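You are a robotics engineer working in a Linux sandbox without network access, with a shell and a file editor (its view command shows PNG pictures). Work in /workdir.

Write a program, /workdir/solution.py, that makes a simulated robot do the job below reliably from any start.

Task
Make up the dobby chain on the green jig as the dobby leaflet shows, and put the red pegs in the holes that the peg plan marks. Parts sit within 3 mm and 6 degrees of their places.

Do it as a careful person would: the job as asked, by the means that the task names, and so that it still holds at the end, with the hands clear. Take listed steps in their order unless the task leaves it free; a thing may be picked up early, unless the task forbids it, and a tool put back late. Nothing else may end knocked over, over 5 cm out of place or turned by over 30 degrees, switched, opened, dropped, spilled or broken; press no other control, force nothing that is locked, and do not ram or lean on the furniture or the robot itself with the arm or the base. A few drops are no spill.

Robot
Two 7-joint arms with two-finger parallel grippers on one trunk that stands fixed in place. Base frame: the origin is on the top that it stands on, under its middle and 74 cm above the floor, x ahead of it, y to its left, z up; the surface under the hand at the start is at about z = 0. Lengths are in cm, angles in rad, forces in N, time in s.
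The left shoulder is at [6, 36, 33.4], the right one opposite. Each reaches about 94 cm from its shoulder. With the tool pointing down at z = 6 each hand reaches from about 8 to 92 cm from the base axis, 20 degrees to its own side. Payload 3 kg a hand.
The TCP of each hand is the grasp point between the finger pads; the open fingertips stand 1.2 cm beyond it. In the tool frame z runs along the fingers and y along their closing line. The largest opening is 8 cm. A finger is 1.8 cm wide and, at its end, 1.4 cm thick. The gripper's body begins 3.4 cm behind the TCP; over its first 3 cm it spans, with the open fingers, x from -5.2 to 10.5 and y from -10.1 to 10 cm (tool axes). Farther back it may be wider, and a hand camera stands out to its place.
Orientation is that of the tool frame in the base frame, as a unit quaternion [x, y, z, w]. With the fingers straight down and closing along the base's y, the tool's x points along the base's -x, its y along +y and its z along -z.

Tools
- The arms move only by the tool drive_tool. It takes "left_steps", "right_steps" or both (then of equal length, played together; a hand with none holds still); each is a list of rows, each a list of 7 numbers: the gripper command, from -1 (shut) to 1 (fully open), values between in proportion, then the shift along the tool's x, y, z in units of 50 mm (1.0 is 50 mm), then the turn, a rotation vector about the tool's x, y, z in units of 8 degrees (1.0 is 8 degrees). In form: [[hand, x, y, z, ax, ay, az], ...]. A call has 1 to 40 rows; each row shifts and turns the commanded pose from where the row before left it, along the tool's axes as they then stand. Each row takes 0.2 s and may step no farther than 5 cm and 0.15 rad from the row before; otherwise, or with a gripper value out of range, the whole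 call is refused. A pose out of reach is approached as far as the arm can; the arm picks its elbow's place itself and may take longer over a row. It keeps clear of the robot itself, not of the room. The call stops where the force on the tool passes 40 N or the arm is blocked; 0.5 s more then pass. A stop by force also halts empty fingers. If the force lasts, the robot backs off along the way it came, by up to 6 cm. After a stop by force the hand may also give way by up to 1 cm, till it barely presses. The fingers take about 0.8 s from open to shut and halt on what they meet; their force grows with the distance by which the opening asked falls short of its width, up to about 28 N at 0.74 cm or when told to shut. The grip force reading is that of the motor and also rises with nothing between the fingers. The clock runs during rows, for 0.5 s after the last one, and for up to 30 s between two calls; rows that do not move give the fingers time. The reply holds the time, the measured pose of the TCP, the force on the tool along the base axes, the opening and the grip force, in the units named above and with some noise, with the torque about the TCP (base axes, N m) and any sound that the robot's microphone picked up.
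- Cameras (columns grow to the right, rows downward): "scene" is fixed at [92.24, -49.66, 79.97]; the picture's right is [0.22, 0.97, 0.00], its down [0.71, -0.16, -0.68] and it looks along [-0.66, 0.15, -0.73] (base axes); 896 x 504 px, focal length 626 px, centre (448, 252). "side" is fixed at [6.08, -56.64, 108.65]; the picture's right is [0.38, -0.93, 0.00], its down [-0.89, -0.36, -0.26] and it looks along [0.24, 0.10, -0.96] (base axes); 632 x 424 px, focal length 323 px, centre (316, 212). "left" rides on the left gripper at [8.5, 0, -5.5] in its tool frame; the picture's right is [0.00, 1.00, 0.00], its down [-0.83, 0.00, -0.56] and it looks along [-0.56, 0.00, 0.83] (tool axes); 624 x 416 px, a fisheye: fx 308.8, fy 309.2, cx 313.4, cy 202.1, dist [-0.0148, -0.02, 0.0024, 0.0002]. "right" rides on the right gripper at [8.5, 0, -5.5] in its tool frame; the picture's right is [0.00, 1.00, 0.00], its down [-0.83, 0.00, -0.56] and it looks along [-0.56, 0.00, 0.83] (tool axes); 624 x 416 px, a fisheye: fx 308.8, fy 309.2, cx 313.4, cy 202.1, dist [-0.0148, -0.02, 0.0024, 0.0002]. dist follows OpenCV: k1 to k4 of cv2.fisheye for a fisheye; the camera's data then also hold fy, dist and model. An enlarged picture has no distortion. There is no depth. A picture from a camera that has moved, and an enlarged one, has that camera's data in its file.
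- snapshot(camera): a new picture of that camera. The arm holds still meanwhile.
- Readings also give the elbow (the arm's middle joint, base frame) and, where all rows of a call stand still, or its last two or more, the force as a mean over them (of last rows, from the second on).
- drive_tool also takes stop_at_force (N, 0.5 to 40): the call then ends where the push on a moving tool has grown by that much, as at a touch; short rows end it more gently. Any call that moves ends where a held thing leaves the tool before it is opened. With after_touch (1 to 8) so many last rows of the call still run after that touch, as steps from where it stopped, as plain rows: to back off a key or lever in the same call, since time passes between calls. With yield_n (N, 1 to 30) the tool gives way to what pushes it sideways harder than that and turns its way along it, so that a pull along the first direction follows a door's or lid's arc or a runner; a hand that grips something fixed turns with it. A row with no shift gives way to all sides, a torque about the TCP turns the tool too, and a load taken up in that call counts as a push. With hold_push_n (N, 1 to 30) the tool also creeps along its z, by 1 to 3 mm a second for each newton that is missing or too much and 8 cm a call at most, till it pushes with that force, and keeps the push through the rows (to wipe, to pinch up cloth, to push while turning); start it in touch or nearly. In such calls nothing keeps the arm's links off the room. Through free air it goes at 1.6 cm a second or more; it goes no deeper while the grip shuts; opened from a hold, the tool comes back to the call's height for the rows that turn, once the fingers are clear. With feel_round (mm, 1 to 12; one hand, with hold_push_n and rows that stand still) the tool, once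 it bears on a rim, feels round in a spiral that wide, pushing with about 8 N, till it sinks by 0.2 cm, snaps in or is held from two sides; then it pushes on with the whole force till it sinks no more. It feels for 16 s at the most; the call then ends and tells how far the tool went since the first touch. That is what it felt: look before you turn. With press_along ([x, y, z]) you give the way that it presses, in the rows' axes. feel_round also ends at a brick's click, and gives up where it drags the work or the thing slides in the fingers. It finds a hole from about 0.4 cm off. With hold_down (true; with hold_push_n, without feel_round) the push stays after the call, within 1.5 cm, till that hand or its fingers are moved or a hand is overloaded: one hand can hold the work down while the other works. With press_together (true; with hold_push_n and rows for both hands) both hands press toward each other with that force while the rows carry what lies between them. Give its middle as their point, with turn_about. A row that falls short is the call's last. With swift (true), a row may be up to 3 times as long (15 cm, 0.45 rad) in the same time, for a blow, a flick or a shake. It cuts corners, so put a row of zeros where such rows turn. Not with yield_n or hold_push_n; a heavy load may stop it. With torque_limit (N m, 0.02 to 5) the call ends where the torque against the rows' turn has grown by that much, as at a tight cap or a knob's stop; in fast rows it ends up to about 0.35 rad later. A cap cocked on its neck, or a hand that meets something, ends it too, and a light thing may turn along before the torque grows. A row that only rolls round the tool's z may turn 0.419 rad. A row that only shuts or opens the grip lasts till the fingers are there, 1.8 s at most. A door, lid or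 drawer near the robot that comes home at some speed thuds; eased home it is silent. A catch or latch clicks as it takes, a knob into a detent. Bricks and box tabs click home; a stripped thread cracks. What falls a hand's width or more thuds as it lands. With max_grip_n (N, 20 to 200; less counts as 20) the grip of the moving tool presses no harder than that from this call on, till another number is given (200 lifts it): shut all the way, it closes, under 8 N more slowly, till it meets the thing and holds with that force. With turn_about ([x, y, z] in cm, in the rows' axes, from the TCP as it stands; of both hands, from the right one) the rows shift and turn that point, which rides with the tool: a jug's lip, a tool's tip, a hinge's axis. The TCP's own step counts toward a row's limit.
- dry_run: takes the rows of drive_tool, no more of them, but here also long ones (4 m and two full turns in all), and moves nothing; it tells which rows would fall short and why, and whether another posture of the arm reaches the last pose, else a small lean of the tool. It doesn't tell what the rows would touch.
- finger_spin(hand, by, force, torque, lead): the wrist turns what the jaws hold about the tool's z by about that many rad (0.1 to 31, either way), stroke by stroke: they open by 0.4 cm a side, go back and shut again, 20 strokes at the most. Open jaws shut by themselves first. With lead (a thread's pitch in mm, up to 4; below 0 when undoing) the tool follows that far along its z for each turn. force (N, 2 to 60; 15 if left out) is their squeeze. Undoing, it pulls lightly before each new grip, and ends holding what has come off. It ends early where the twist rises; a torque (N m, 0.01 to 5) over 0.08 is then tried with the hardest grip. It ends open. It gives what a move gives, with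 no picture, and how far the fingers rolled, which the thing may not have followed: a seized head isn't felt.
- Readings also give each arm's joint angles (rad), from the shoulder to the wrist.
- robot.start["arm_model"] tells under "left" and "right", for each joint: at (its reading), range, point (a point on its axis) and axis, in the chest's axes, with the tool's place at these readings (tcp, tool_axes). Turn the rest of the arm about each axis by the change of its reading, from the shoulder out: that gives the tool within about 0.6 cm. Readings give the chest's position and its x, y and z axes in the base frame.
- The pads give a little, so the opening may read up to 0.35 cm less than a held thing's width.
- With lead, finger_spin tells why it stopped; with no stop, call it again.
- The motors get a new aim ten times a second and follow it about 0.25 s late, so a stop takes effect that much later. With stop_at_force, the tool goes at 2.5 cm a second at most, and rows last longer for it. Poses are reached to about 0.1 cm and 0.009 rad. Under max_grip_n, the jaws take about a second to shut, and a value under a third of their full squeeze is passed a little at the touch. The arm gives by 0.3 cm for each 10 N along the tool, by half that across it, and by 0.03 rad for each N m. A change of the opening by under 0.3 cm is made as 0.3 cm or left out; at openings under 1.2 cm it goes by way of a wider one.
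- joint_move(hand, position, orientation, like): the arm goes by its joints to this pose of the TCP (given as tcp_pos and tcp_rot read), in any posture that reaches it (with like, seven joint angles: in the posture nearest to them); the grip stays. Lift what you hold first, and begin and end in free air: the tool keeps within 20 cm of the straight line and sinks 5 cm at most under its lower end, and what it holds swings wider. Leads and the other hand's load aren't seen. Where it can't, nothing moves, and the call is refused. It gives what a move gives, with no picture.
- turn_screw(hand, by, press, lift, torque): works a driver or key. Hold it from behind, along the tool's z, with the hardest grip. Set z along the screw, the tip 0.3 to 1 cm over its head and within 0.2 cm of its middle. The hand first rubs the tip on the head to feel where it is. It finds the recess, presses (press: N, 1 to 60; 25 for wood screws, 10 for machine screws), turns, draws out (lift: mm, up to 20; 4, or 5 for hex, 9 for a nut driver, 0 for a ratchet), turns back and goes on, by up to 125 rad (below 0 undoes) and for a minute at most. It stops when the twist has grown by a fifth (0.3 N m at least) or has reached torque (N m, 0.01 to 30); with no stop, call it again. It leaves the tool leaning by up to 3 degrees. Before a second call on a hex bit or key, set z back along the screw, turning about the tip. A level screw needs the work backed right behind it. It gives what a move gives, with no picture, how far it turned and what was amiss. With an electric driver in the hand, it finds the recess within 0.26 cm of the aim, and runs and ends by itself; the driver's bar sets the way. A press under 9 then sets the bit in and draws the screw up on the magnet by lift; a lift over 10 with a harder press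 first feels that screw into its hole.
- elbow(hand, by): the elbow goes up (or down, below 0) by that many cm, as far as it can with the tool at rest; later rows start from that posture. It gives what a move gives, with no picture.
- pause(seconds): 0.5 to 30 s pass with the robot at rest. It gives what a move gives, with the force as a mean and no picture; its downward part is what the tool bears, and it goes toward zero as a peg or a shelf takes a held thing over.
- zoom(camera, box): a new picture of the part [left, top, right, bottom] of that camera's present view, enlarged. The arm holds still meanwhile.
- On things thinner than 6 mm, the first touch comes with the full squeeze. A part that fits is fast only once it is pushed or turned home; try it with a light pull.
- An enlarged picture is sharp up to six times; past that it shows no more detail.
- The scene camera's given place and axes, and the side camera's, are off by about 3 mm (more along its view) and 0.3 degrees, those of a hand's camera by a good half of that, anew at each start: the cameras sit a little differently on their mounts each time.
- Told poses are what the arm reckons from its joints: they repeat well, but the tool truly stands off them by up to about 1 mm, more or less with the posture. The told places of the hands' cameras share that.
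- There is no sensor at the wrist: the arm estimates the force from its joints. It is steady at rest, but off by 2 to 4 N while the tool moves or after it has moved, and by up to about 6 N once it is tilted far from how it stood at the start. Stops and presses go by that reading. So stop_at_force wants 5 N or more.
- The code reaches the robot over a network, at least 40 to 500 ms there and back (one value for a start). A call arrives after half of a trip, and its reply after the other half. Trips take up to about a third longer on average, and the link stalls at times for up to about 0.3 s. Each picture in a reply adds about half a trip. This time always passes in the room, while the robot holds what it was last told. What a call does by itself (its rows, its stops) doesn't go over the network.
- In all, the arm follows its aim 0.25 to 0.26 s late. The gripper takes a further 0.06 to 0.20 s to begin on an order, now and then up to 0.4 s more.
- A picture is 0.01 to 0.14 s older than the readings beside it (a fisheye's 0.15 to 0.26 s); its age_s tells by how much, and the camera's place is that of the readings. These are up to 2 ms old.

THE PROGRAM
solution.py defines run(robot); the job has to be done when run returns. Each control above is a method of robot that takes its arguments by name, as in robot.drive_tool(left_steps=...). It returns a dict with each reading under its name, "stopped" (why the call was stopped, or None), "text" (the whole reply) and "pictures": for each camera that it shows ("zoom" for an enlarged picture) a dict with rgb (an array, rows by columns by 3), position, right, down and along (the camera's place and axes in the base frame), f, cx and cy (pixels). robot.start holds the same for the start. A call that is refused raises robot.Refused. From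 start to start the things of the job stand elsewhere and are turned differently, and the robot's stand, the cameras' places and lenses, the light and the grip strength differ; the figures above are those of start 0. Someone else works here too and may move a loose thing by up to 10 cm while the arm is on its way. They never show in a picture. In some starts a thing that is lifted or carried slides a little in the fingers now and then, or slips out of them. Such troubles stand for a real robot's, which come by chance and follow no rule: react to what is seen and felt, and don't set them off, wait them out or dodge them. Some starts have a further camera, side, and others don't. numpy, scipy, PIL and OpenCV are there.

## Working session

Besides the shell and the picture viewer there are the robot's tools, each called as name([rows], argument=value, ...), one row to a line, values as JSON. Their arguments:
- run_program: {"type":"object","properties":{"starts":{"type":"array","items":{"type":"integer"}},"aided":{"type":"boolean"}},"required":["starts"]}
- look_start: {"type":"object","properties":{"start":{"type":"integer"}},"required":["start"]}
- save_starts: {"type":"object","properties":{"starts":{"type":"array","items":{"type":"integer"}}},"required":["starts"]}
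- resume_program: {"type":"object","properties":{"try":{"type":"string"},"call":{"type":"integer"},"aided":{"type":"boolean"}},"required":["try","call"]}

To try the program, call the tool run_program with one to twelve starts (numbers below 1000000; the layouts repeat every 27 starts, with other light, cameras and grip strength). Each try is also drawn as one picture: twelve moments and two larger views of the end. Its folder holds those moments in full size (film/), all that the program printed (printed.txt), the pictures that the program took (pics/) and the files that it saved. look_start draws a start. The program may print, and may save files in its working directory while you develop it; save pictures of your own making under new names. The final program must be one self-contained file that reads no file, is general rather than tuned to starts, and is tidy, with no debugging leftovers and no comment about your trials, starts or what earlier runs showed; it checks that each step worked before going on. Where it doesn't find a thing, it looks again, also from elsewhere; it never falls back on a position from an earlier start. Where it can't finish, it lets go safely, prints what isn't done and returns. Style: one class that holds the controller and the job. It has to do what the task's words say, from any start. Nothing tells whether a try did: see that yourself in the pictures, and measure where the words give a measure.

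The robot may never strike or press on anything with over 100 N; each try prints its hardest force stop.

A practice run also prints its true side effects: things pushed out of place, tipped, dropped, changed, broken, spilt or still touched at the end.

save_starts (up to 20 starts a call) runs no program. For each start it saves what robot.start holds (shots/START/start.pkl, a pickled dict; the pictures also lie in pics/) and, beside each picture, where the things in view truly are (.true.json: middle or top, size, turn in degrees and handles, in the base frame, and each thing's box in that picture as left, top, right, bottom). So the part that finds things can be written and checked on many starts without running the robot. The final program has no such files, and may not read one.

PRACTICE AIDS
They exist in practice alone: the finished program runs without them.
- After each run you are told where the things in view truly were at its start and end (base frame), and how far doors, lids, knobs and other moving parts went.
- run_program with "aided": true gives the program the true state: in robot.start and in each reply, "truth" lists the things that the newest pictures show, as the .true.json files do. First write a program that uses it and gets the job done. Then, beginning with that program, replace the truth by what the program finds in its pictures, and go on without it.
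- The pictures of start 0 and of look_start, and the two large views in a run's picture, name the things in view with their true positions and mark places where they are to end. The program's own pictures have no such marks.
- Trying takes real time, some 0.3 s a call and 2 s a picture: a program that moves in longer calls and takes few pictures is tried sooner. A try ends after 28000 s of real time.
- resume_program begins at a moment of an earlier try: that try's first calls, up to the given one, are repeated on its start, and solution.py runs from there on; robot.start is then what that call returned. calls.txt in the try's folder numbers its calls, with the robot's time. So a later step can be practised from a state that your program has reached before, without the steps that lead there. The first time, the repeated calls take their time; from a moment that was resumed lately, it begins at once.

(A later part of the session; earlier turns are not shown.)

```bash
cd /workdir && wc -l src/*.py && cat src/10_head.py src/20_robot.py src/30_camera.py src/40_things.py
```

```text
   109 src/10_head.py
   233 src/20_robot.py
   141 src/30_camera.py
   185 src/40_things.py
   309 src/50_finding.py
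   201 src/55_handling.py
   184 src/60_motion.py
   194 src/65_seeing.py
   187 src/70_planning.py
   309 src/80_job.py
  2052 total
"""Make up the dobby chain on the green jig and peg it as the peg plan shows.

Lengths are in cm and poses are 4x4 matrices in the base frame.
"""
from itertools import product
from types import SimpleNamespace as Record

import cv2
import numpy as np
from scipy import ndimage
from scipy.spatial import ConvexHull
from scipy.spatial.distance import cdist
from scipy.spatial.transform import Rotation


# ---------------------------------------------------------------- geometry

X, Y, Z = np.eye(3)


def shift(x=0.0, y=0.0, z=0.0):
    pose = np.eye(4)
    pose[:3, 3] = x, y, z
    return pose


def turn(axis, degrees):
    i, j = {"x": (1, 2), "y": (2, 0), "z": (0, 1)}[axis]
    pose = np.eye(4)
    pose[i, i] = pose[j, j] = np.cos(np.radians(degrees))
    pose[j, i] = np.sin(np.radians(degrees))
    pose[i, j] = -pose[j, i]
    return pose


def inverse(pose):
    return np.linalg.inv(pose)


def carry(pose, points):
    """Points of a frame, or of a stack of frames, in the parent frame."""
    return np.asarray(points) @ np.swapaxes(pose[..., :3, :3], -1, -2) + pose[..., None, :3, 3]


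def unit(vectors):
    return vectors / np.maximum(np.linalg.norm(vectors, axis=-1, keepdims=True), 1e-9)


def difference(start, goal):
    """Shift and rotation vector, in base axes, from one pose to another."""
    spin = goal[..., :3, :3] @ np.swapaxes(start[..., :3, :3], -1, -2)
    return goal[..., :3, 3] - start[..., :3, 3], Rotation.from_matrix(spin).as_rotvec()


def between(start, goal, count):
    """Evenly spaced poses from start to goal, both included."""
    way, spin = difference(start, goal)
    share = np.linspace(0, 1, count)[:, None]
    poses = np.tile(start, (count, 1, 1))
    poses[:, :3, 3] += share * way
    poses[:, :3, :3] = Rotation.from_rotvec(share * spin).as_matrix() @ start[:3, :3]
    return poses


def lattice(*axes):
    return np.array(list(product(*axes)), float)


def box(pose, half, rounding=0.0):
    return Record(pose=pose, half=np.array(half, float) - rounding, rounding=rounding)


def block(xs, ys, zs, rounding=0.0):
    """A box along the axes, given by its limits."""
    limits = np.array([xs, ys, zs], float)
    return box(shift(*limits.mean(1)), np.ptp(limits, axis=1) / 2, rounding)


def moved(pose, boxes):
    return [Record(pose=pose @ b.pose, half=b.half, rounding=b.rounding) for b in boxes]


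def box_distance(points, boxes, reach=np.inf):
    """Signed distance of each point to the nearest box; boxes beyond reach may be left out."""
    flat = points.reshape(-1, 3)
    low, high = flat.min(0, initial=np.inf), flat.max(0, initial=-np.inf)
    nearest = np.full(len(flat), 1e3)
    for b in boxes:
        axes, centre = b.pose[:3, :3], b.pose[:3, 3]
        extent = np.abs(axes) @ b.half + b.rounding + reach
        if np.all(centre + extent > low) and np.all(centre - extent < high):
            over = np.abs((flat - centre) @ axes) - b.half
            outside = np.maximum(over, 0)
            distance = np.sqrt(np.einsum("ij,ij->i", outside, outside))
            inside = distance == 0
            distance[inside] = over[inside].max(1)
            np.minimum(nearest, distance - b.rounding, out=nearest)
    return nearest.reshape(points.shape[:-1])


def clearance(poses, balls, boxes):
    """For each pose of a body made of balls (x, y, z, radius), its least distance to the boxes."""
    return (box_distance(carry(poses, balls[..., :3]), boxes, 8.0) - balls[..., 3]).min(-1)


def balls_at(points, radius):
    return np.c_[points, np.full(len(points), radius)]


# ---------------------------------------------------------------- the robot

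HANDS = ("right", "left")
OTHER = {"right": "left", "left": "right"}
MIRROR = {"right": np.eye(4), "left": np.diag([1.0, -1, 1, 1])}
DOWN = np.diag([-1.0, 1, -1, 1])
ARM_BASE = shift(6, -36, 0.1)
# Modified Denavit-Hartenberg rows (a, d, alpha) of the right arm; the left is its mirror image.
DH = ((0, 33.3, 0), (0, 0, -90), (0, 31.6, 90), (8.25, 0, 90), (-8.25, 38.4, -90), (0, 0, 90),
      (8.8, 0, 90))
JOINT_FRAMES = [turn("x", alpha) @ shift(a, 0, d) for a, d, alpha in DH]
JOINT_SIGN = np.array([1, 1, 1, -1, 1, -1, 1.0])
JOINT_ZERO = np.array([0, 0, 0, 0, 0, np.pi, 0])
JOINT_RANGE = np.array([[-2.862, -1.727, -2.862, 0.105, -2.862, -0.575, -3.647],
                        [2.862, 1.727, 2.862, 3.036, 2.862, 3.124, 2.076]])
FLANGE_TO_TOOL = shift(z=20.7) @ turn("z", 180)
PARKED = np.array([-1.5, -0.4, 0, 2.4, 0, 1.1, -1.5])
CAMERA_TILT = 34.2
CAMERA_MOUNT = shift(8.5, 0, -5.5) @ turn("y", -CAMERA_TILT) @ turn("z", 90)
FINGER_TIP = 1.2
PADS_TO_TOOL = shift(z=0.9 - FINGER_TIP)

# The arm's links as balls: link, centre in that link's frame, radius.
ARM_BALLS = np.array([
    (0, 0, 0, 3, 7.3), (0, 0, 0, 9, 6.2), (0, -6, 0, 4, 8.0), (0, -12, 0, 3, 7.0),
    (1, 0, 0, -17, 5.7), (1, 0, -1, -12, 5.7), (1, 0, -4, -6, 5.3), (1, 0, -7.5, 0, 5.7),
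    (1, 0, -3, 0, 5.7), (2, 0, 0, 3, 5.7), (2, 0, 0, 7.5, 5.7), (2, 0, -6, 4, 5.3),
    (2, 0, -12, 1, 5.7), (2, 0, -17, 0, 5.7), (3, 0, 0, -10, 5.7), (3, 2, 1, -6, 5.5),
    (3, 8.25, 6, 0, 5.5), (3, 8.25, 2, 0, 5.5), (3, 5, 4, -3, 5.3), (4, 0, 0, 2, 5.5),
    (4, 0, 0, 6, 5.5), (4, -4, 3, 4, 5.3), (4, -8.25, 9.5, 0, 5.7), (4, -7, 6, 1, 5.5),
    (5, 0, 0, -22, 5.7), (5, 0, 3, -18, 5.0), (5, 0, 7, -14, 3.8), (5, 0, 8.5, -10, 3.5),
    (5, 0, 9, -6, 3.8), (5, 0, 8, 0, 5.0), (5, 0, 5, 0, 5.0), (6, 0, 0, 1, 4.8),
    (6, 4.5, 0, 1, 5.0), (6, 8.8, 4, 0, 5.2), (6, 8.8, -1, 0, 4.6)])
ARM_LINK, ARM_RADIUS = ARM_BALLS[:, 0].astype(int), ARM_BALLS[:, 4]
SHOULDER = (ARM_LINK == 1) & (ARM_BALLS[:, 3] > -10)
# The gripper's body, wrist and camera in the tool frame.
PALM_BALLS = np.vstack([
    balls_at(lattice((-1, 1), np.linspace(-9.2, 9.2, 15), (-4.4,)), 1.05),
    balls_at(lattice((0,), np.linspace(-8.2, 8.2, 9), (-6.5, -9.5)), 2.25),
    balls_at(lattice((-4.4,), (-0.8, 0.8), (-5.3, -7.5)), 1.0),
    [(0, 0, -13, 4.6), (0, 0, -17, 4.6), (0, 6, -13.5, 3.2), (0, -6, -13.5, 3.2),
     (9.3, 0, -6.6, 2.4), (6.3, 0, -8, 1.3), (3.5, 0, -9.3, 1.6)]])
# Points all over one finger, which thickens toward its root.
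FINGER_BALLS = np.array([(x, depth * np.interp(z, (-3.4, -2.4, -1.3, -0.6), (2.65, 2.3, 1.6, 1.45)), z, 0)
                         for x, depth, z in lattice((-0.9, -0.3, 0.3, 0.9), (0, 0.5, 1), np.linspace(FINGER_TIP, -3.4, 8))])
# The whole hand in few balls, for long moves.
COARSE_HAND = np.vstack([
    balls_at(lattice((0,), (-7.5, -2.5, 2.5, 7.5), (-6.3, -11.5)), 3.7),
    balls_at(lattice((0,), (-4.5, 0, 4.5), (-1.0,)), 2.6),
    [(0, 0, -16, 4.8), (9.3, 0, -6.6, 2.4), (5, 0, -8.6, 2.0), (-3.8, 0, -6.4, 2.6)]])
# The table, the camera mast between the arms and the arms' own feet.
FIXTURES = [
    block((-60, 130), (-200, 200), (-30, 0)),
    *(box(turn("z", yaw), (5.2, 2.2, 5.5)) for yaw in range(0, 180, 45)),
    block((-3, 3), (-3, 3), (0, 9)), block((-10, 7.5), (-3, 3), (8.8, 12)),
    box(shift(-6.6, 0, 40) @ turn("y", -12.4), (2.6, 2.6, 34), 2.0),
    block((-22, -4), (-10, 10), (60, 80)),
    block((-10, 4.5), (26.3, 45.7), (-1, 2.5)), block((-10, 4.5), (-45.7, -26.3), (-1, 2.5)),
    block((-12, 13.3), (28.7, 43.3), (-8, 12), 7.2), block((-12, 13.3), (-43.3, -28.7), (-8, 12), 7.2)]
REAR_EDGE = -4.0
# Long moves keep over the things on the table and away from the furniture round it.
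AIRWAY = [block((-60, 130), (-200, 200), (-30, 6)), block((-90, -26), (-200, 200), (0, 150)),
          block((73, 130), (-200, 200), (0, 150))]


def card_zone(first, last):
    """The space at the back of the table, between two values of y, where cards may lean."""
    return box(shift(45, (first + last) / 2) @ turn("y", 22) @ shift(15, 0, 15), (15, (last - first) / 2, 18))


def neighbours(y):
    """The space that other work may take up on both sides of a jig at this y."""
    return [card_zone(-200, y - 58), card_zone(y + 52, 200),
            block((-12, 75), (-200, y - 66), (0, 18)), block((-12, 75), (y + 62, 200), (0, 18))]


def spread(opening, fixed, moving):
    """The balls of a hand, given on one side and with the fingers shut, at an opening or at each of several."""
    balls = np.vstack([fixed, moving, moving * (1, -1, 1, 1)])
    sides = np.repeat((0, 0.5, -0.5), (len(fixed), len(moving), len(moving)))
    return balls + np.multiply.outer(opening, np.outer(sides, (0, 1, 0, 0)))


def finger_balls(opening):
    return spread(opening, np.zeros((0, 4)), FINGER_BALLS)


def hand_balls(opening):
    return spread(opening, PALM_BALLS + (0, 0, 0, 0.3), FINGER_BALLS)


def hand_boxes(opening):
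    """A hand as boxes in its tool frame, the fingers first."""
    fingers = [block((-0.9, 0.9), sorted((side * opening / 2, side * (opening / 2 + thick))), span)
               for side in (-1, 1) for thick, span in ((1.55, (-1.2, FINGER_TIP)), (2.7, (-3.4, -1.2)))]
    return fingers + [block((-2.2, 2.2), (-10.3, 10.3), (-12, -3.4)), block((-5.4, 0), (-1.8, 1.8), (-8.5, -4.3)),
                      block((2, 11.7), (-2.4, 2.4), (-11, -4.2), 1.5), block((-4.6, 4.6), (-9, 9), (-22, -10), 3)]


def about_z(angles):
    poses = np.tile(np.eye(4), (len(angles), 1, 1))
    poses[:, 0, 0] = poses[:, 1, 1] = np.cos(angles)
    poses[:, 1, 0] = np.sin(angles)
    poses[:, 0, 1] = -poses[:, 1, 0]
    return poses


def link_frames(hand, postures):
    """Frames of links 0 to 7 and of the tool, for each row of joint readings."""
    angles = np.atleast_2d(postures) * JOINT_SIGN + JOINT_ZERO
    frames = [np.tile(MIRROR[hand] @ ARM_BASE, (len(angles), 1, 1))]
    for joint, fixed in enumerate(JOINT_FRAMES):
        frames.append(frames[-1] @ fixed @ about_z(angles[:, joint]))
    frames.append(frames[-1] @ FLANGE_TO_TOOL @ MIRROR[hand])
    return np.stack(frames, 1)


def arm_points(frames):
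    frames = frames[:, ARM_LINK]
    return np.einsum("nbij,bj->nbi", frames[..., :3, :3], ARM_BALLS[:, 1:4]) + frames[..., :3, 3]


def whole_arm(hand, posture, balls=COARSE_HAND):
    """An arm with its hand as balls in the base frame."""
    frames = link_frames(hand, posture)
    points = np.vstack([arm_points(frames)[0], carry(frames[0, 8], balls[:, :3])])
    return np.c_[points, np.r_[ARM_RADIUS, balls[:, 3]]]


def ball_gap(points, radii, balls):
    """For each set of balls in a stack, the least gap to a set of fixed balls."""
    gaps = cdist(points.reshape(-1, 3), balls[:, :3]) - balls[:, 3]
    return (gaps.min(1).reshape(points.shape[:2]) - radii).min(1)


def limit_margin(postures):
    return np.minimum(postures - JOINT_RANGE[0], JOINT_RANGE[1] - postures).min(-1)


def postures_for(hand, tool, samples=60):
    """Joint readings that give this tool pose, in closed form for sampled wrist rolls."""
    flange = inverse(ARM_BASE) @ MIRROR[hand] @ tool @ MIRROR[hand] @ inverse(FLANGE_TO_TOOL)
    q7 = np.linspace(*JOINT_RANGE[:, 6], samples)
    wrist = flange @ about_z(-q7) @ inverse(JOINT_FRAMES[6])
    shoulder = (inverse(wrist) @ [0, 0, 33.3, 1])[:, :3]
    upper, lower = np.hypot(31.6, 8.25), np.hypot(38.4, 8.25)
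    found = []
    with np.errstate(invalid="ignore"):
        elbow = np.arccos((upper ** 2 + lower ** 2 - (shoulder ** 2).sum(1)) / (2 * upper * lower))
        q4 = elbow - np.pi - np.arctan2(8.25, 31.6) - np.arctan2(8.25, 38.4)
        across = 8.25 - 8.25 * np.cos(q4) - 31.6 * np.sin(q4)
        along = 8.25 * np.sin(q4) - 31.6 * np.cos(q4) - 38.4
        spread = np.arccos(along / np.hypot(shoulder[:, 0], shoulder[:, 1]))
        for wrist_side in (1, -1):
            q6 = np.arctan2(shoulder[:, 0], shoulder[:, 1]) + wrist_side * spread
            sixth = JOINT_FRAMES[5] @ about_z(q6)
            seen = np.einsum("nij,nj->ni", sixth[:, :3, :3], shoulder)
            q5 = np.arctan2(0, across) - np.arctan2(seen[:, 1], seen[:, 0])
            forearm = JOINT_FRAMES[3] @ about_z(q4) @ JOINT_FRAMES[4] @ about_z(q5) @ sixth
            third = wrist[:, :3, :3] @ np.swapaxes(forearm[:, :3, :3], 1, 2)
            for side in (1, -1):
                q1 = np.arctan2(side * third[:, 1, 2], side * third[:, 0, 2])
                q2 = side * np.arccos(np.clip(third[:, 2, 2], -1, 1))
                q3 = np.arctan2(side * third[:, 2, 1], -side * third[:, 2, 0])
                postures = (np.c_[q1, q2, q3, q4, q5, q6, q7] - JOINT_ZERO) * JOINT_SIGN
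                postures[:, :6] = (postures[:, :6] + np.pi) % (2 * np.pi) - np.pi
                found.append(postures[limit_margin(postures) > 0.05])
    found = np.concatenate(found)
    found = found[np.argsort(awkwardness(found))]
    if len(found) > 1:
        # With the forearm square to the tool the roll samples skip the upright postures.
        middles = (found[0] + found[1:6]) / 2
        middles = middles[np.abs(middles - found[0]).max(1) < 1.1]
        found = np.vstack([found, follow(hand, middles, tool)])
    return found[np.isfinite(found[:, 0])]


def follow(hand, postures, tool):
    """Where the least joint motion takes these postures on the way to a nearby tool pose.

    A posture that can't get there comes back as NaN.
    """
    postures = np.array(postures, ndmin=2)
    if not len(postures):
        return postures
    goal = MIRROR[hand] @ tool @ MIRROR[hand]
    for _ in range(30):
        frames = link_frames("right", postures)
        way, spin = difference(frames[:, 8], goal)
        error = np.c_[way, 30 * spin]
        size = np.linalg.norm(error, axis=1, keepdims=True)
        if size.max() < 0.05:
            break
        axes = frames[:, 1:8, :3, 2] * JOINT_SIGN[:, None]
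        levers = frames[:, 8:, :3, 3] - frames[:, 1:8, :3, 3]
        rates = np.concatenate([np.cross(axes, levers), 30 * axes], 2)
        step = error * np.minimum(1, 2.5 / np.maximum(size, 1e-9))
        damped = np.swapaxes(rates, 1, 2) @ rates + 2.0 * np.eye(6)
        postures += (rates @ np.linalg.solve(damped, step[..., None]))[..., 0]
    postures[(size[:, 0] > 0.1) | (limit_margin(postures) < 0.04)] = np.nan
    return postures


def column_clearance(tools, opening):
    """Room left between a hand and the arms' upright columns, less what its controller keeps."""
    palm = np.array([(0, 8, -4.9, 12.7), (8.9, 0.4, -7, 12.3), (-5.9, 1.8, -4.1, 9.6)])
    guards = spread(opening, np.vstack([palm, palm * (1, -1, 1, 1)]), np.array([(0, 0.9, 0.4, 11.6)]))
    x, y, z = np.moveaxis(carry(tools, guards[..., :3]), -1, 0)
    distance = np.linalg.norm([x - ARM_BASE[0, 3], np.abs(y) + ARM_BASE[1, 3], np.maximum(z - 30, 0)], axis=0)
    return (distance - guards[..., 3]).min(-1) - 0.3


def self_clearance(frames, arm, palm):
    """Room left between an arm's far and near links, less what its controller keeps."""
    def gap(points, radii, chosen):
        distance = np.linalg.norm(points[:, :, None] - arm[:, None, chosen], axis=-1)
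< truncated lines 338-407 >
...1e-9
        half = b.half + b.rounding
        first, second = (-half - start) / step, (half - start) / step
        enter, leave = np.minimum(first, second).max(-1), np.maximum(first, second).min(-1)
        blocked |= (enter < leave) & (leave > 0) & (enter < 1 - 0.15 / length)
    for *centre, radius in balls:
        share = np.clip(way @ (centre - origin) / length ** 2, 0, 1)
        blocked |= np.linalg.norm(origin + share[..., None] * way - centre, axis=-1) < radius
    return blocked


def camera_poses(point, distance, leans, sides=range(0, 360, 45)):
    """Tool poses from which the hand's camera looks at a point, the easiest first.

    The camera leans away from the plumb line by one of leans, toward one of the bearings in sides.
    """
    poses = []
    for lean, side, yaw in product(leans, sides, range(-150, 181, 30)):
        if lean or side == sides[0]:
            attitude = turn("z", side) @ turn("y", lean) @ turn("z", yaw - side) @ DOWN
            camera = shift(*point) @ attitude @ turn("z", 90) @ shift(z=-distance)
            tool = camera @ inverse(CAMERA_MOUNT)
            poses.append((lean + 0.15 * abs(yaw) + 20 * tool[2, 2], tool))
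    return [tool for _, tool in sorted(poses, key=lambda entry: entry[0])]


def hand_blocks(tool, opening):
    """The parts of a hand that hide things from its own camera."""
    inner = opening / 2 - 0.05
    fingers = [block((-0.95, 1.1), sorted((side * inner, side * (inner + thick))), span)
               for side in (-1, 1) for thick, span in ((1.7, (-0.6, 1.25)), (2.8, (-3.4, -0.6)))]
    return moved(tool, fingers + [block((-2.2, 2.2), (-11, 11), (-12, -3.3))])


def in_picture(view, pixels, border=3):
    height, width = view.rgb.shape[:2]
    inside = np.all((pixels > border) & (pixels < (width - 1 - border, height - 1 - border)), -1)
    if view.fisheye is not None:
        inside &= np.linalg.norm(pixels - view.centre, axis=-1) < 0.48 * width
    return inside


def visible(view, points, boxes=()):
    seen = in_picture(view, project(view, points))
    seen[seen] = ~hidden(view.origin, points[seen], [*view.blocks, *boxes], view.balls)
    return seen


def sample(image, pixels):
    pixels = np.clip(pixels, -1e4, 1e4).astype(np.float32)
    return cv2.remap(image, pixels[..., 0], pixels[..., 1], cv2.INTER_LINEAR,
                     borderMode=cv2.BORDER_REPLICATE)


def ramp(value, low, high):
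    return np.clip((value - low) / (high - low), 0, 1)


def hues(rgb):
    """Log ratios red to green and green to blue, and the log of green."""
    logs = np.log(cv2.GaussianBlur(rgb.astype(np.float32), (0, 0), 0.8) + 8)
    return logs[..., 0] - logs[..., 1], logs[..., 1] - logs[..., 2], logs[..., 1]


def table_hue(rgb):
    """The hue of the blue table top, which tells a camera's colour cast."""
    red, yellow, light = hues(rgb)
    bluish = (yellow < np.percentile(yellow, 25)) & (red < 0.1) & (light > 3.8) & (light < 5.2)
    return np.median(red[bluish]), np.median(yellow[bluish])


def colour_maps(rgb, cast):
    """How much each pixel looks like each material, from 0 to 1."""
    red, yellow, light = hues(rgb)
    red, yellow = red - cast[0], yellow - cast[1]
    lead = yellow - red
    wood = ramp(red, 0.08, 0.16) * ramp(yellow, 0.28, 0.36) * ramp(lead, 0.0, 0.07) * ramp(lead, 0.36, 0.27)
    glare = ramp(light, 5.3, 5.42) * (1 - wood)
    return {
        "red": ramp(lead, -0.2, -0.5),
        "brass": np.maximum(ramp(lead, 0.22, 0.36) * ramp(red, 0.03, 0.12), glare),
        "wood": wood,
        "brown": ramp(lead, 0.07, 0.01) * ramp(lead, -0.35, -0.2) * ramp(yellow, 0.18, 0.28),
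        "green": ramp(yellow, 0.12, 0.22) * ramp(red, 0.1, 0.02),
        "pale": ramp(yellow, 0.04, 0.1) * ramp(red, 0.0, 0.06) * ramp(light, 4.7, 4.95) * ramp(lead, -0.1, 0),
        "warm": ramp(red + yellow, 0.05, 0.3),
        "dark": ramp(light, 5.4, 3.2)}


# ---------------------------------------------------------------- the things of the job

def ring(radius, z, x=0.0, y=0.0, count=24):
    angles = np.linspace(0, 2 * np.pi, count, endpoint=False)
    return np.c_[x + radius * np.cos(angles), y + radius * np.sin(angles), np.full(count, z)]


def piece(colour, spacing, *corners, normal=None):
    """A convex piece of a model; a flat one has a normal and shows only from that side."""
    return Record(colour=colour, spacing=spacing, corners=np.vstack(corners), normal=normal)


def link_rim(z, inset=0.0):
    return np.vstack([ring(0.43 - inset, z, x, y, 16) for x in (-1.59, 1.59) for y in (-0.16, 0.16)])


LAG_HALF = np.array([10.8, 1.3, 0.9])
PEG_HOLES = np.array([7.0, 4.2, 1.4, -1.4, -4.2, -7.0])
PIN_HOLES = lattice((-9.6, 9.6), (-0.7, 0.7))
LAG_HOLES = ([piece("dark", 0.17, ring(0.38, 0.9, x), normal=Z) for x in PEG_HOLES]
             + [piece("dark", 0.15, ring(0.225, 0.9, x, y), normal=Z) for x, y in PIN_HOLES])
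LAG_TOP = [piece("wood", 0.3, lattice((-1, 1), (-1, 1), (1,)) * LAG_HALF, normal=Z)] + LAG_HOLES
# Each part has its origin in its middle and z up as it sits in the chain; long parts lie along x.
MODELS = {
    "lag": [piece("wood", 0.6, lattice((-1, 1), (-1, 1), (-1, 1)) * LAG_HALF)] + LAG_HOLES,
    "link": [piece("brass", 0.2, link_rim(0.2), link_rim(1.07), link_rim(1.11, 0.04)),
             piece("brass", 0.2, link_rim(1.11, 0.02), normal=Z), piece("brass", 0.2, link_rim(0.2), normal=-Z)]
            + [piece("brass", 0.2, lattice((-1.9, 1.9), (0.59 * side,), (0.2, 1.1)), normal=side * Y) for side in (-1, 1)]
            + [piece("warm", 0.2, ring(0.185, 0.2, x, 0, 12), ring(0.185, -0.95, x, 0, 12),
                     ring(0.09, -1.1, x, 0, 12)) for x in (-1.5, 1.5)],
    "peg": [piece("red", 0.12, ring(0.6, -0.4), ring(0.6, 1.66), ring(0.55, 1.76), ring(0.44, 1.8)),
            piece("wood", 0.12, ring(0.35, -0.4), ring(0.35, -1.62), ring(0.2, -1.8))],
    "jig": [piece("green", 1.5, lattice((-11.1, 9.4), (-12.2, 12.2), (0, 1.8))),
            piece("pale", 0.4, lattice((-10.9, -9.05), (-10, 10), (1.8,)), normal=Z)],
    "rack": [piece("brown", 0.8, lattice((-10.5, 10.5), (-3.95, 3.95), (0, 2.3)))]}
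# A card's origin is under the middle of its lower edge; x runs back and the face leans that way.
CARD_FACE = shift(z=0.3) @ turn("y", -60)
CARD_SIZES = {"leaflet": (29.7, 42.0), "plan": (20.4, 19.4)}
MODELS.update({name: [piece("pale", 0.8, carry(CARD_FACE, lattice((0, high), (-wide / 2, wide / 2), (0, -0.1))))]
               for name, (high, wide) in CARD_SIZES.items()})
# The marks of the peg plan: rows from the numbers upward, columns 1 to 6.
PLAN_MARKS = carry(CARD_FACE, lattice(4.8 + 3.47 * np.arange(4), 2.76 * (2.5 - np.arange(6)), (0,)))
# The finger pads of the open hand as its camera sees them, traced on the planes of their faces.
PAD_OUTLINE = np.array([(-0.86, -0.61), (0.79, -1.48), (2.31, -1.48), (2.31, -0.31), (0.74, 1.04),
                        (-0.31, 1.07), (-0.79, 0.79), (-0.89, 0.24)])
PADS = [piece("dark", 0.15, np.insert(PAD_OUTLINE, 1, side * 4.0, 1)) for side in (-1, 1)]

SLOTS = np.array([-6.6, -2.2, 2.2, 6.6])
BODIES = {
    "lag": [box(np.eye(4), LAG_HALF, 0.4)],
    "link": [block((-2, 2), (-0.6, 0.6), (0.2, 1.1), 0.2), block((-1.75, 1.75), (-0.3, 0.3), (-1.1, 0.6), 0.2)],
    "peg": [block((-0.6, 0.6), (-0.6, 0.6), (-1.9, 2.0), 0.58)],
    "jig": [block((-11.1, 9.4), (-12.2, 12.2), (-1, 1.8)), block((-1.1, 1.1), (-14.2, 14.2), (-1, 0.3)),
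            block((-0.5, 0.5), (-13.7, 13.7), (-1, 0.7)),
            block((-8.6, 8.6), (10.9, 12.2), (0, 2.8)), block((-8.6, 8.6), (-12.2, -10.9), (0, 2.8))]
           + [block((x - 0.85, x + 0.85), (y - 1.2, y + 1.2), (0, 2.6))
              for x in (-8.5, -4.4, 0, 4.4, 8.5) for y in (-9.2, 9.2)],
    "rack": [block((-10.6, 10.6), (-4.05, 4.05), (-1, 2.35))]}
BODIES.update({name: moved(CARD_FACE, [block((-1, high), (-wide / 2, wide / 2), (-3, 0.05))])
               + [block((1, high * 0.6), (-wide / 2, wide / 2), (-1, 1.5))]
               for name, (high, wide) in CARD_SIZES.items()})

# The ways a part may rest, by the height of its coloured body over the ground: that body's
# footprint and the poses that go with it. A pose that reaches below the ground needs a hole.
RESTS = {
    "lag": [(1.8, (21.6, 2.6), [shift(z=0.9), shift(z=0.9) @ turn("x", 180)]
             + [shift(z=1.3) @ turn("x", roll) for roll in (90, -90)])],
    "link": [(1.75, (4.0, 1.2), [shift(z=1.1)]),
             (0.55, (4.0, 1.1), [shift(z=-0.2), shift(z=1.1) @ turn("x", 180)]
              + [turn("z", yaw) @ shift(0, 0.65, 0.59) @ turn("x", 90) for yaw in (0, 180)])],
    "peg": [(2.0, (1.2, 1.2), [shift(z=1.8), shift(z=0.4)]),
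            (0.6, (2.2, 1.2), [turn("z", yaw) @ shift(-0.7, 0, 0.6) @ turn("y", 90) for yaw in (0, 180)])]}
KINDS = ("lag", "link", "peg")
COLOURS = {"lag": "wood", "link": "brass", "peg": "red"}
# Turns that leave a part as it was.
SPINS = {kind: np.array([turn("z", yaw) for yaw in range(0, 360, step)])
         for kind, step in zip(KINDS, (180, 180, 15))}
# Moves after which a part looks much as before.
LINK_FLIP = shift(z=1.3) @ turn("x", 180)
LOOK_ALIKES = {"lag": [shift(1.4 * n) for n in range(-6, 7) if n], "link": [LINK_FLIP], "peg": []}
# Ways in which a part that is propped on something may lean.
LEANS = {"lag": [],
         "link": [shift(z=0.65) @ turn("x", roll) @ shift(z=-0.65) for roll in (-50, 50)]
                 + [turn("y", -25), turn("y", 25)],
         "peg": [shift(z=0.7) @ turn(axis, lean) @ shift(z=-0.7) for axis in "xy" for lean in (-35, 35)]}
PART_BALLS = {"lag": balls_at(lattice(np.linspace(-10, 10, 11), (0,), (0,)), 1.6),
              "link": balls_at(lattice((-1.3, 0, 1.3), (0,), (-0.4, 0.5)), 0.8),
              "peg": balls_at(lattice((0,), (0,), (-1.2, 0, 1.2)), 0.7)}
# How far a part goes down from where it first meets its slot or holes.
SEAT_DEPTH = {"lag": 0.75, "link": 1.3, "peg": 1.4}


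def lowest(kind, pose):
    return min(carry(pose, part.corners)[:, 2].min() for part in MODELS[kind])


def grasp_table(kind, *families):
    """Tool poses in a part's frame, without those that only differ by a spin of the part.

    A family gives the faces that the pads hold, points, the closing line, the way down, how far the
    fingers reach down past the point, a penalty and the pitches of the tool about the closing line.
    """
    table = []
    for faces, points, closing, down, reach, penalty, pitches in families:
        for number, pitch, side in product(range(len(points)), pitches, (1, -1)):
            attitude = np.eye(4)
            attitude[:3, :3] = np.c_[np.cross(closing, down) * side, np.multiply(closing, side), down]
            corner = 0.9 * np.abs(turn("y", pitch)[2, :3]).sum()
            pads = shift(*points[number]) @ attitude @ shift(z=reach - corner)
            pose = pads @ turn("y", pitch) @ PADS_TO_TOOL
            if all(np.abs(SPINS[kind] @ known.pose - pose).max((1, 2)).min() > 1e-6 for known in table):
                table.append(Record(pose=pose, pads=pads, pitch=pitch, faces=faces, width=np.ptp(faces @ closing),
                                    penalty=penalty + 0.6 * number + (pitch / 32) ** 2))
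    return sorted(table, key=lambda grasp: grasp.penalty)


# Points on the pairs of faces by which parts can be held.
LAG_FLANKS = lattice(np.linspace(-10.8, 10.8, 37), (-1.3, 1.3), (-0.9, -0.3, 0.3, 0.9))
LAG_FLATS = lattice(np.linspace(-10.8, 10.8, 37), (-1.3, -0.45, 0.45, 1.3), (-0.9, 0.9))
LINK_FLANKS = lattice(np.linspace(-1.6, 1.6, 9), (-0.575, 0.575), (0.2, 0.65, 1.1))
LINK_ENDS = lattice((-2, 2), (-0.1, 0.1), (0.2, 0.65, 1.1))
LINK_FLATS = lattice(np.linspace(-1.2, 1.2, 7), (-0.5, 0, 0.5), (0.25, 1.1))
PEG_HEAD = lattice((0,), (-0.6, 0.6), np.linspace(-0.4, 1.7, 8))
PEG_SHANK = lattice((0,), (-0.35, 0.35), np.linspace(-1.6, -0.8, 5))
PEG_ENDS = lattice((0,), (0,), (-1.8, 1.8))
GRASPS = {
    "lag": grasp_table(
        "lag",
        (LAG_FLANKS, lattice((0, 3, 6, 8), (0,), (0.9,)), Y, -Z, 0.8, 0, (0, -15, 15, 30)),
        (LAG_FLANKS, lattice((3, 6), (0,), (0,)), Y, Z, 0.4, 2, (0, 20)),
        (LAG_FLATS, lattice((3, 6), (0,), (0,)), Z, Y, 0.2, 2, (0, 20))),
    "link": grasp_table(
        "link",
        (LINK_FLANKS, lattice((0, 0.5, 1.05), (0,), (1.1,)), Y, -Z, 0.72, 0, (0, -15, 15, 30, 44)),
        (LINK_FLANKS, lattice((1.05, 0), (0,), (1.1,)), Y, Z, -0.15, 2.5, (0, -15, 20, 40)),
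        (LINK_FLANKS, lattice((1.05, 1.7), (0,), (1.1,)), Y, Z, -0.42, 5, (0,)),
        (LINK_FLANKS, lattice((2,), (0,), (0.68,)), Y, -X, 0.85, 3, (0,)),
        (LINK_ENDS, lattice((0,), (0, 0.5), (1.1,)), X, -Z, 0.72, 2, (0, -15, 15, 30, 44)),
        (LINK_ENDS, lattice((0,), (0, 0.5), (1.1,)), X, Z, -0.15, 1.5, (0, -15, 20, 40)),
        (LINK_ENDS, lattice((0,), (0,), (0.68, 0.2, 1.15)), X, Y, 0.43, 1.5, (0, -15, 20, 40)),
        (LINK_FLATS, lattice((0,), (0,), (0.68,)), Z, Y, 0.43, 2, (0, -15, 20))),
    "peg": grasp_table(
        "peg",
        (PEG_HEAD, lattice((0,), (0,), (1.8,)), Y, -Z, 1.5, 0, (0, -20, -30, 15, 30, 42, 49, 54)),
        (PEG_HEAD, lattice((0,), (0,), (1.8,)), Y, -Z, 0.9, 1.5, (0, 20, 40)),
        (PEG_HEAD, lattice((0,), (0,), (1.1,)), Y, X, 0.46, 0.5, (38, 46, 54)),
        (PEG_HEAD, lattice((0,), (0,), (-0.3,)), Y, X, 0.46, 2, (0, -15, 20, 40, 50)),
        (PEG_SHANK, lattice((0,), (0,), (-1.6,)), Y, X, 0.46, 6, (0, -15, -20, 40)),
        (PEG_ENDS, lattice((0,), (0,), (0,)), Z, X, 0.46, 3.5, (0, 20, 40, 50)))}


def chain_places(jig, marks):
    """Where the parts belong, each with the slots and spots of the holes that take it."""
    slots = [jig @ shift(x, 0, 2.7) @ turn("z", 90) for x in SLOTS]
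    places = [("lag", slot, []) for slot in slots]
    for end, row in product((9.6, -9.6), range(3)):
        places.append(("link", jig @ shift(SLOTS[row] + 2.2, end, 3.4),
                       [(slots[row], (end, -0.7, 0.9)), (slots[row + 1], (end, 0.7, 0.9))]))
    for row, column in np.argwhere(marks):
        places.append(("peg", jig @ shift(SLOTS[row], PEG_HOLES[column], 4.0),
                       [(slots[row], (PEG_HOLES[column], 0, 0.9))]))
    return [Record(kind=kind, pose=pose, holes=holes) for kind, pose, holes in places]


def aligned(kind, pose, like):
    """The pose of a part, spun so as to be as near to another as it can."""
    spun = pose @ SPINS[kind]
    return spun[np.argmax((spun[:, :3, :3] * like[:3, :3]).sum((1, 2)))]


def sits_in(place, pose):
    way, spin = difference(place.pose, aligned(place.kind, pose, place.pose))
    askew = np.linalg.norm(spin[:2] if place.kind == "peg" else spin)
    return (np.hypot(*way[:2]) < 0.6 and abs(way[2]) < 0.4 * SEAT_DEPTH[place.kind]
            and askew < (0.04 if place.kind == "lag" else 0.2))


def unmoved(part, pose):
    """Whether a part that is seen in this pose lies as it did."""
    if part.place:
        return sits_in(part.place, pose)
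    before, now = (carry(either, PART_BALLS[part.kind][:, :3]) for either in (part.pose, pose))
    return cdist(before, now).min(1).max() < 0.4
```

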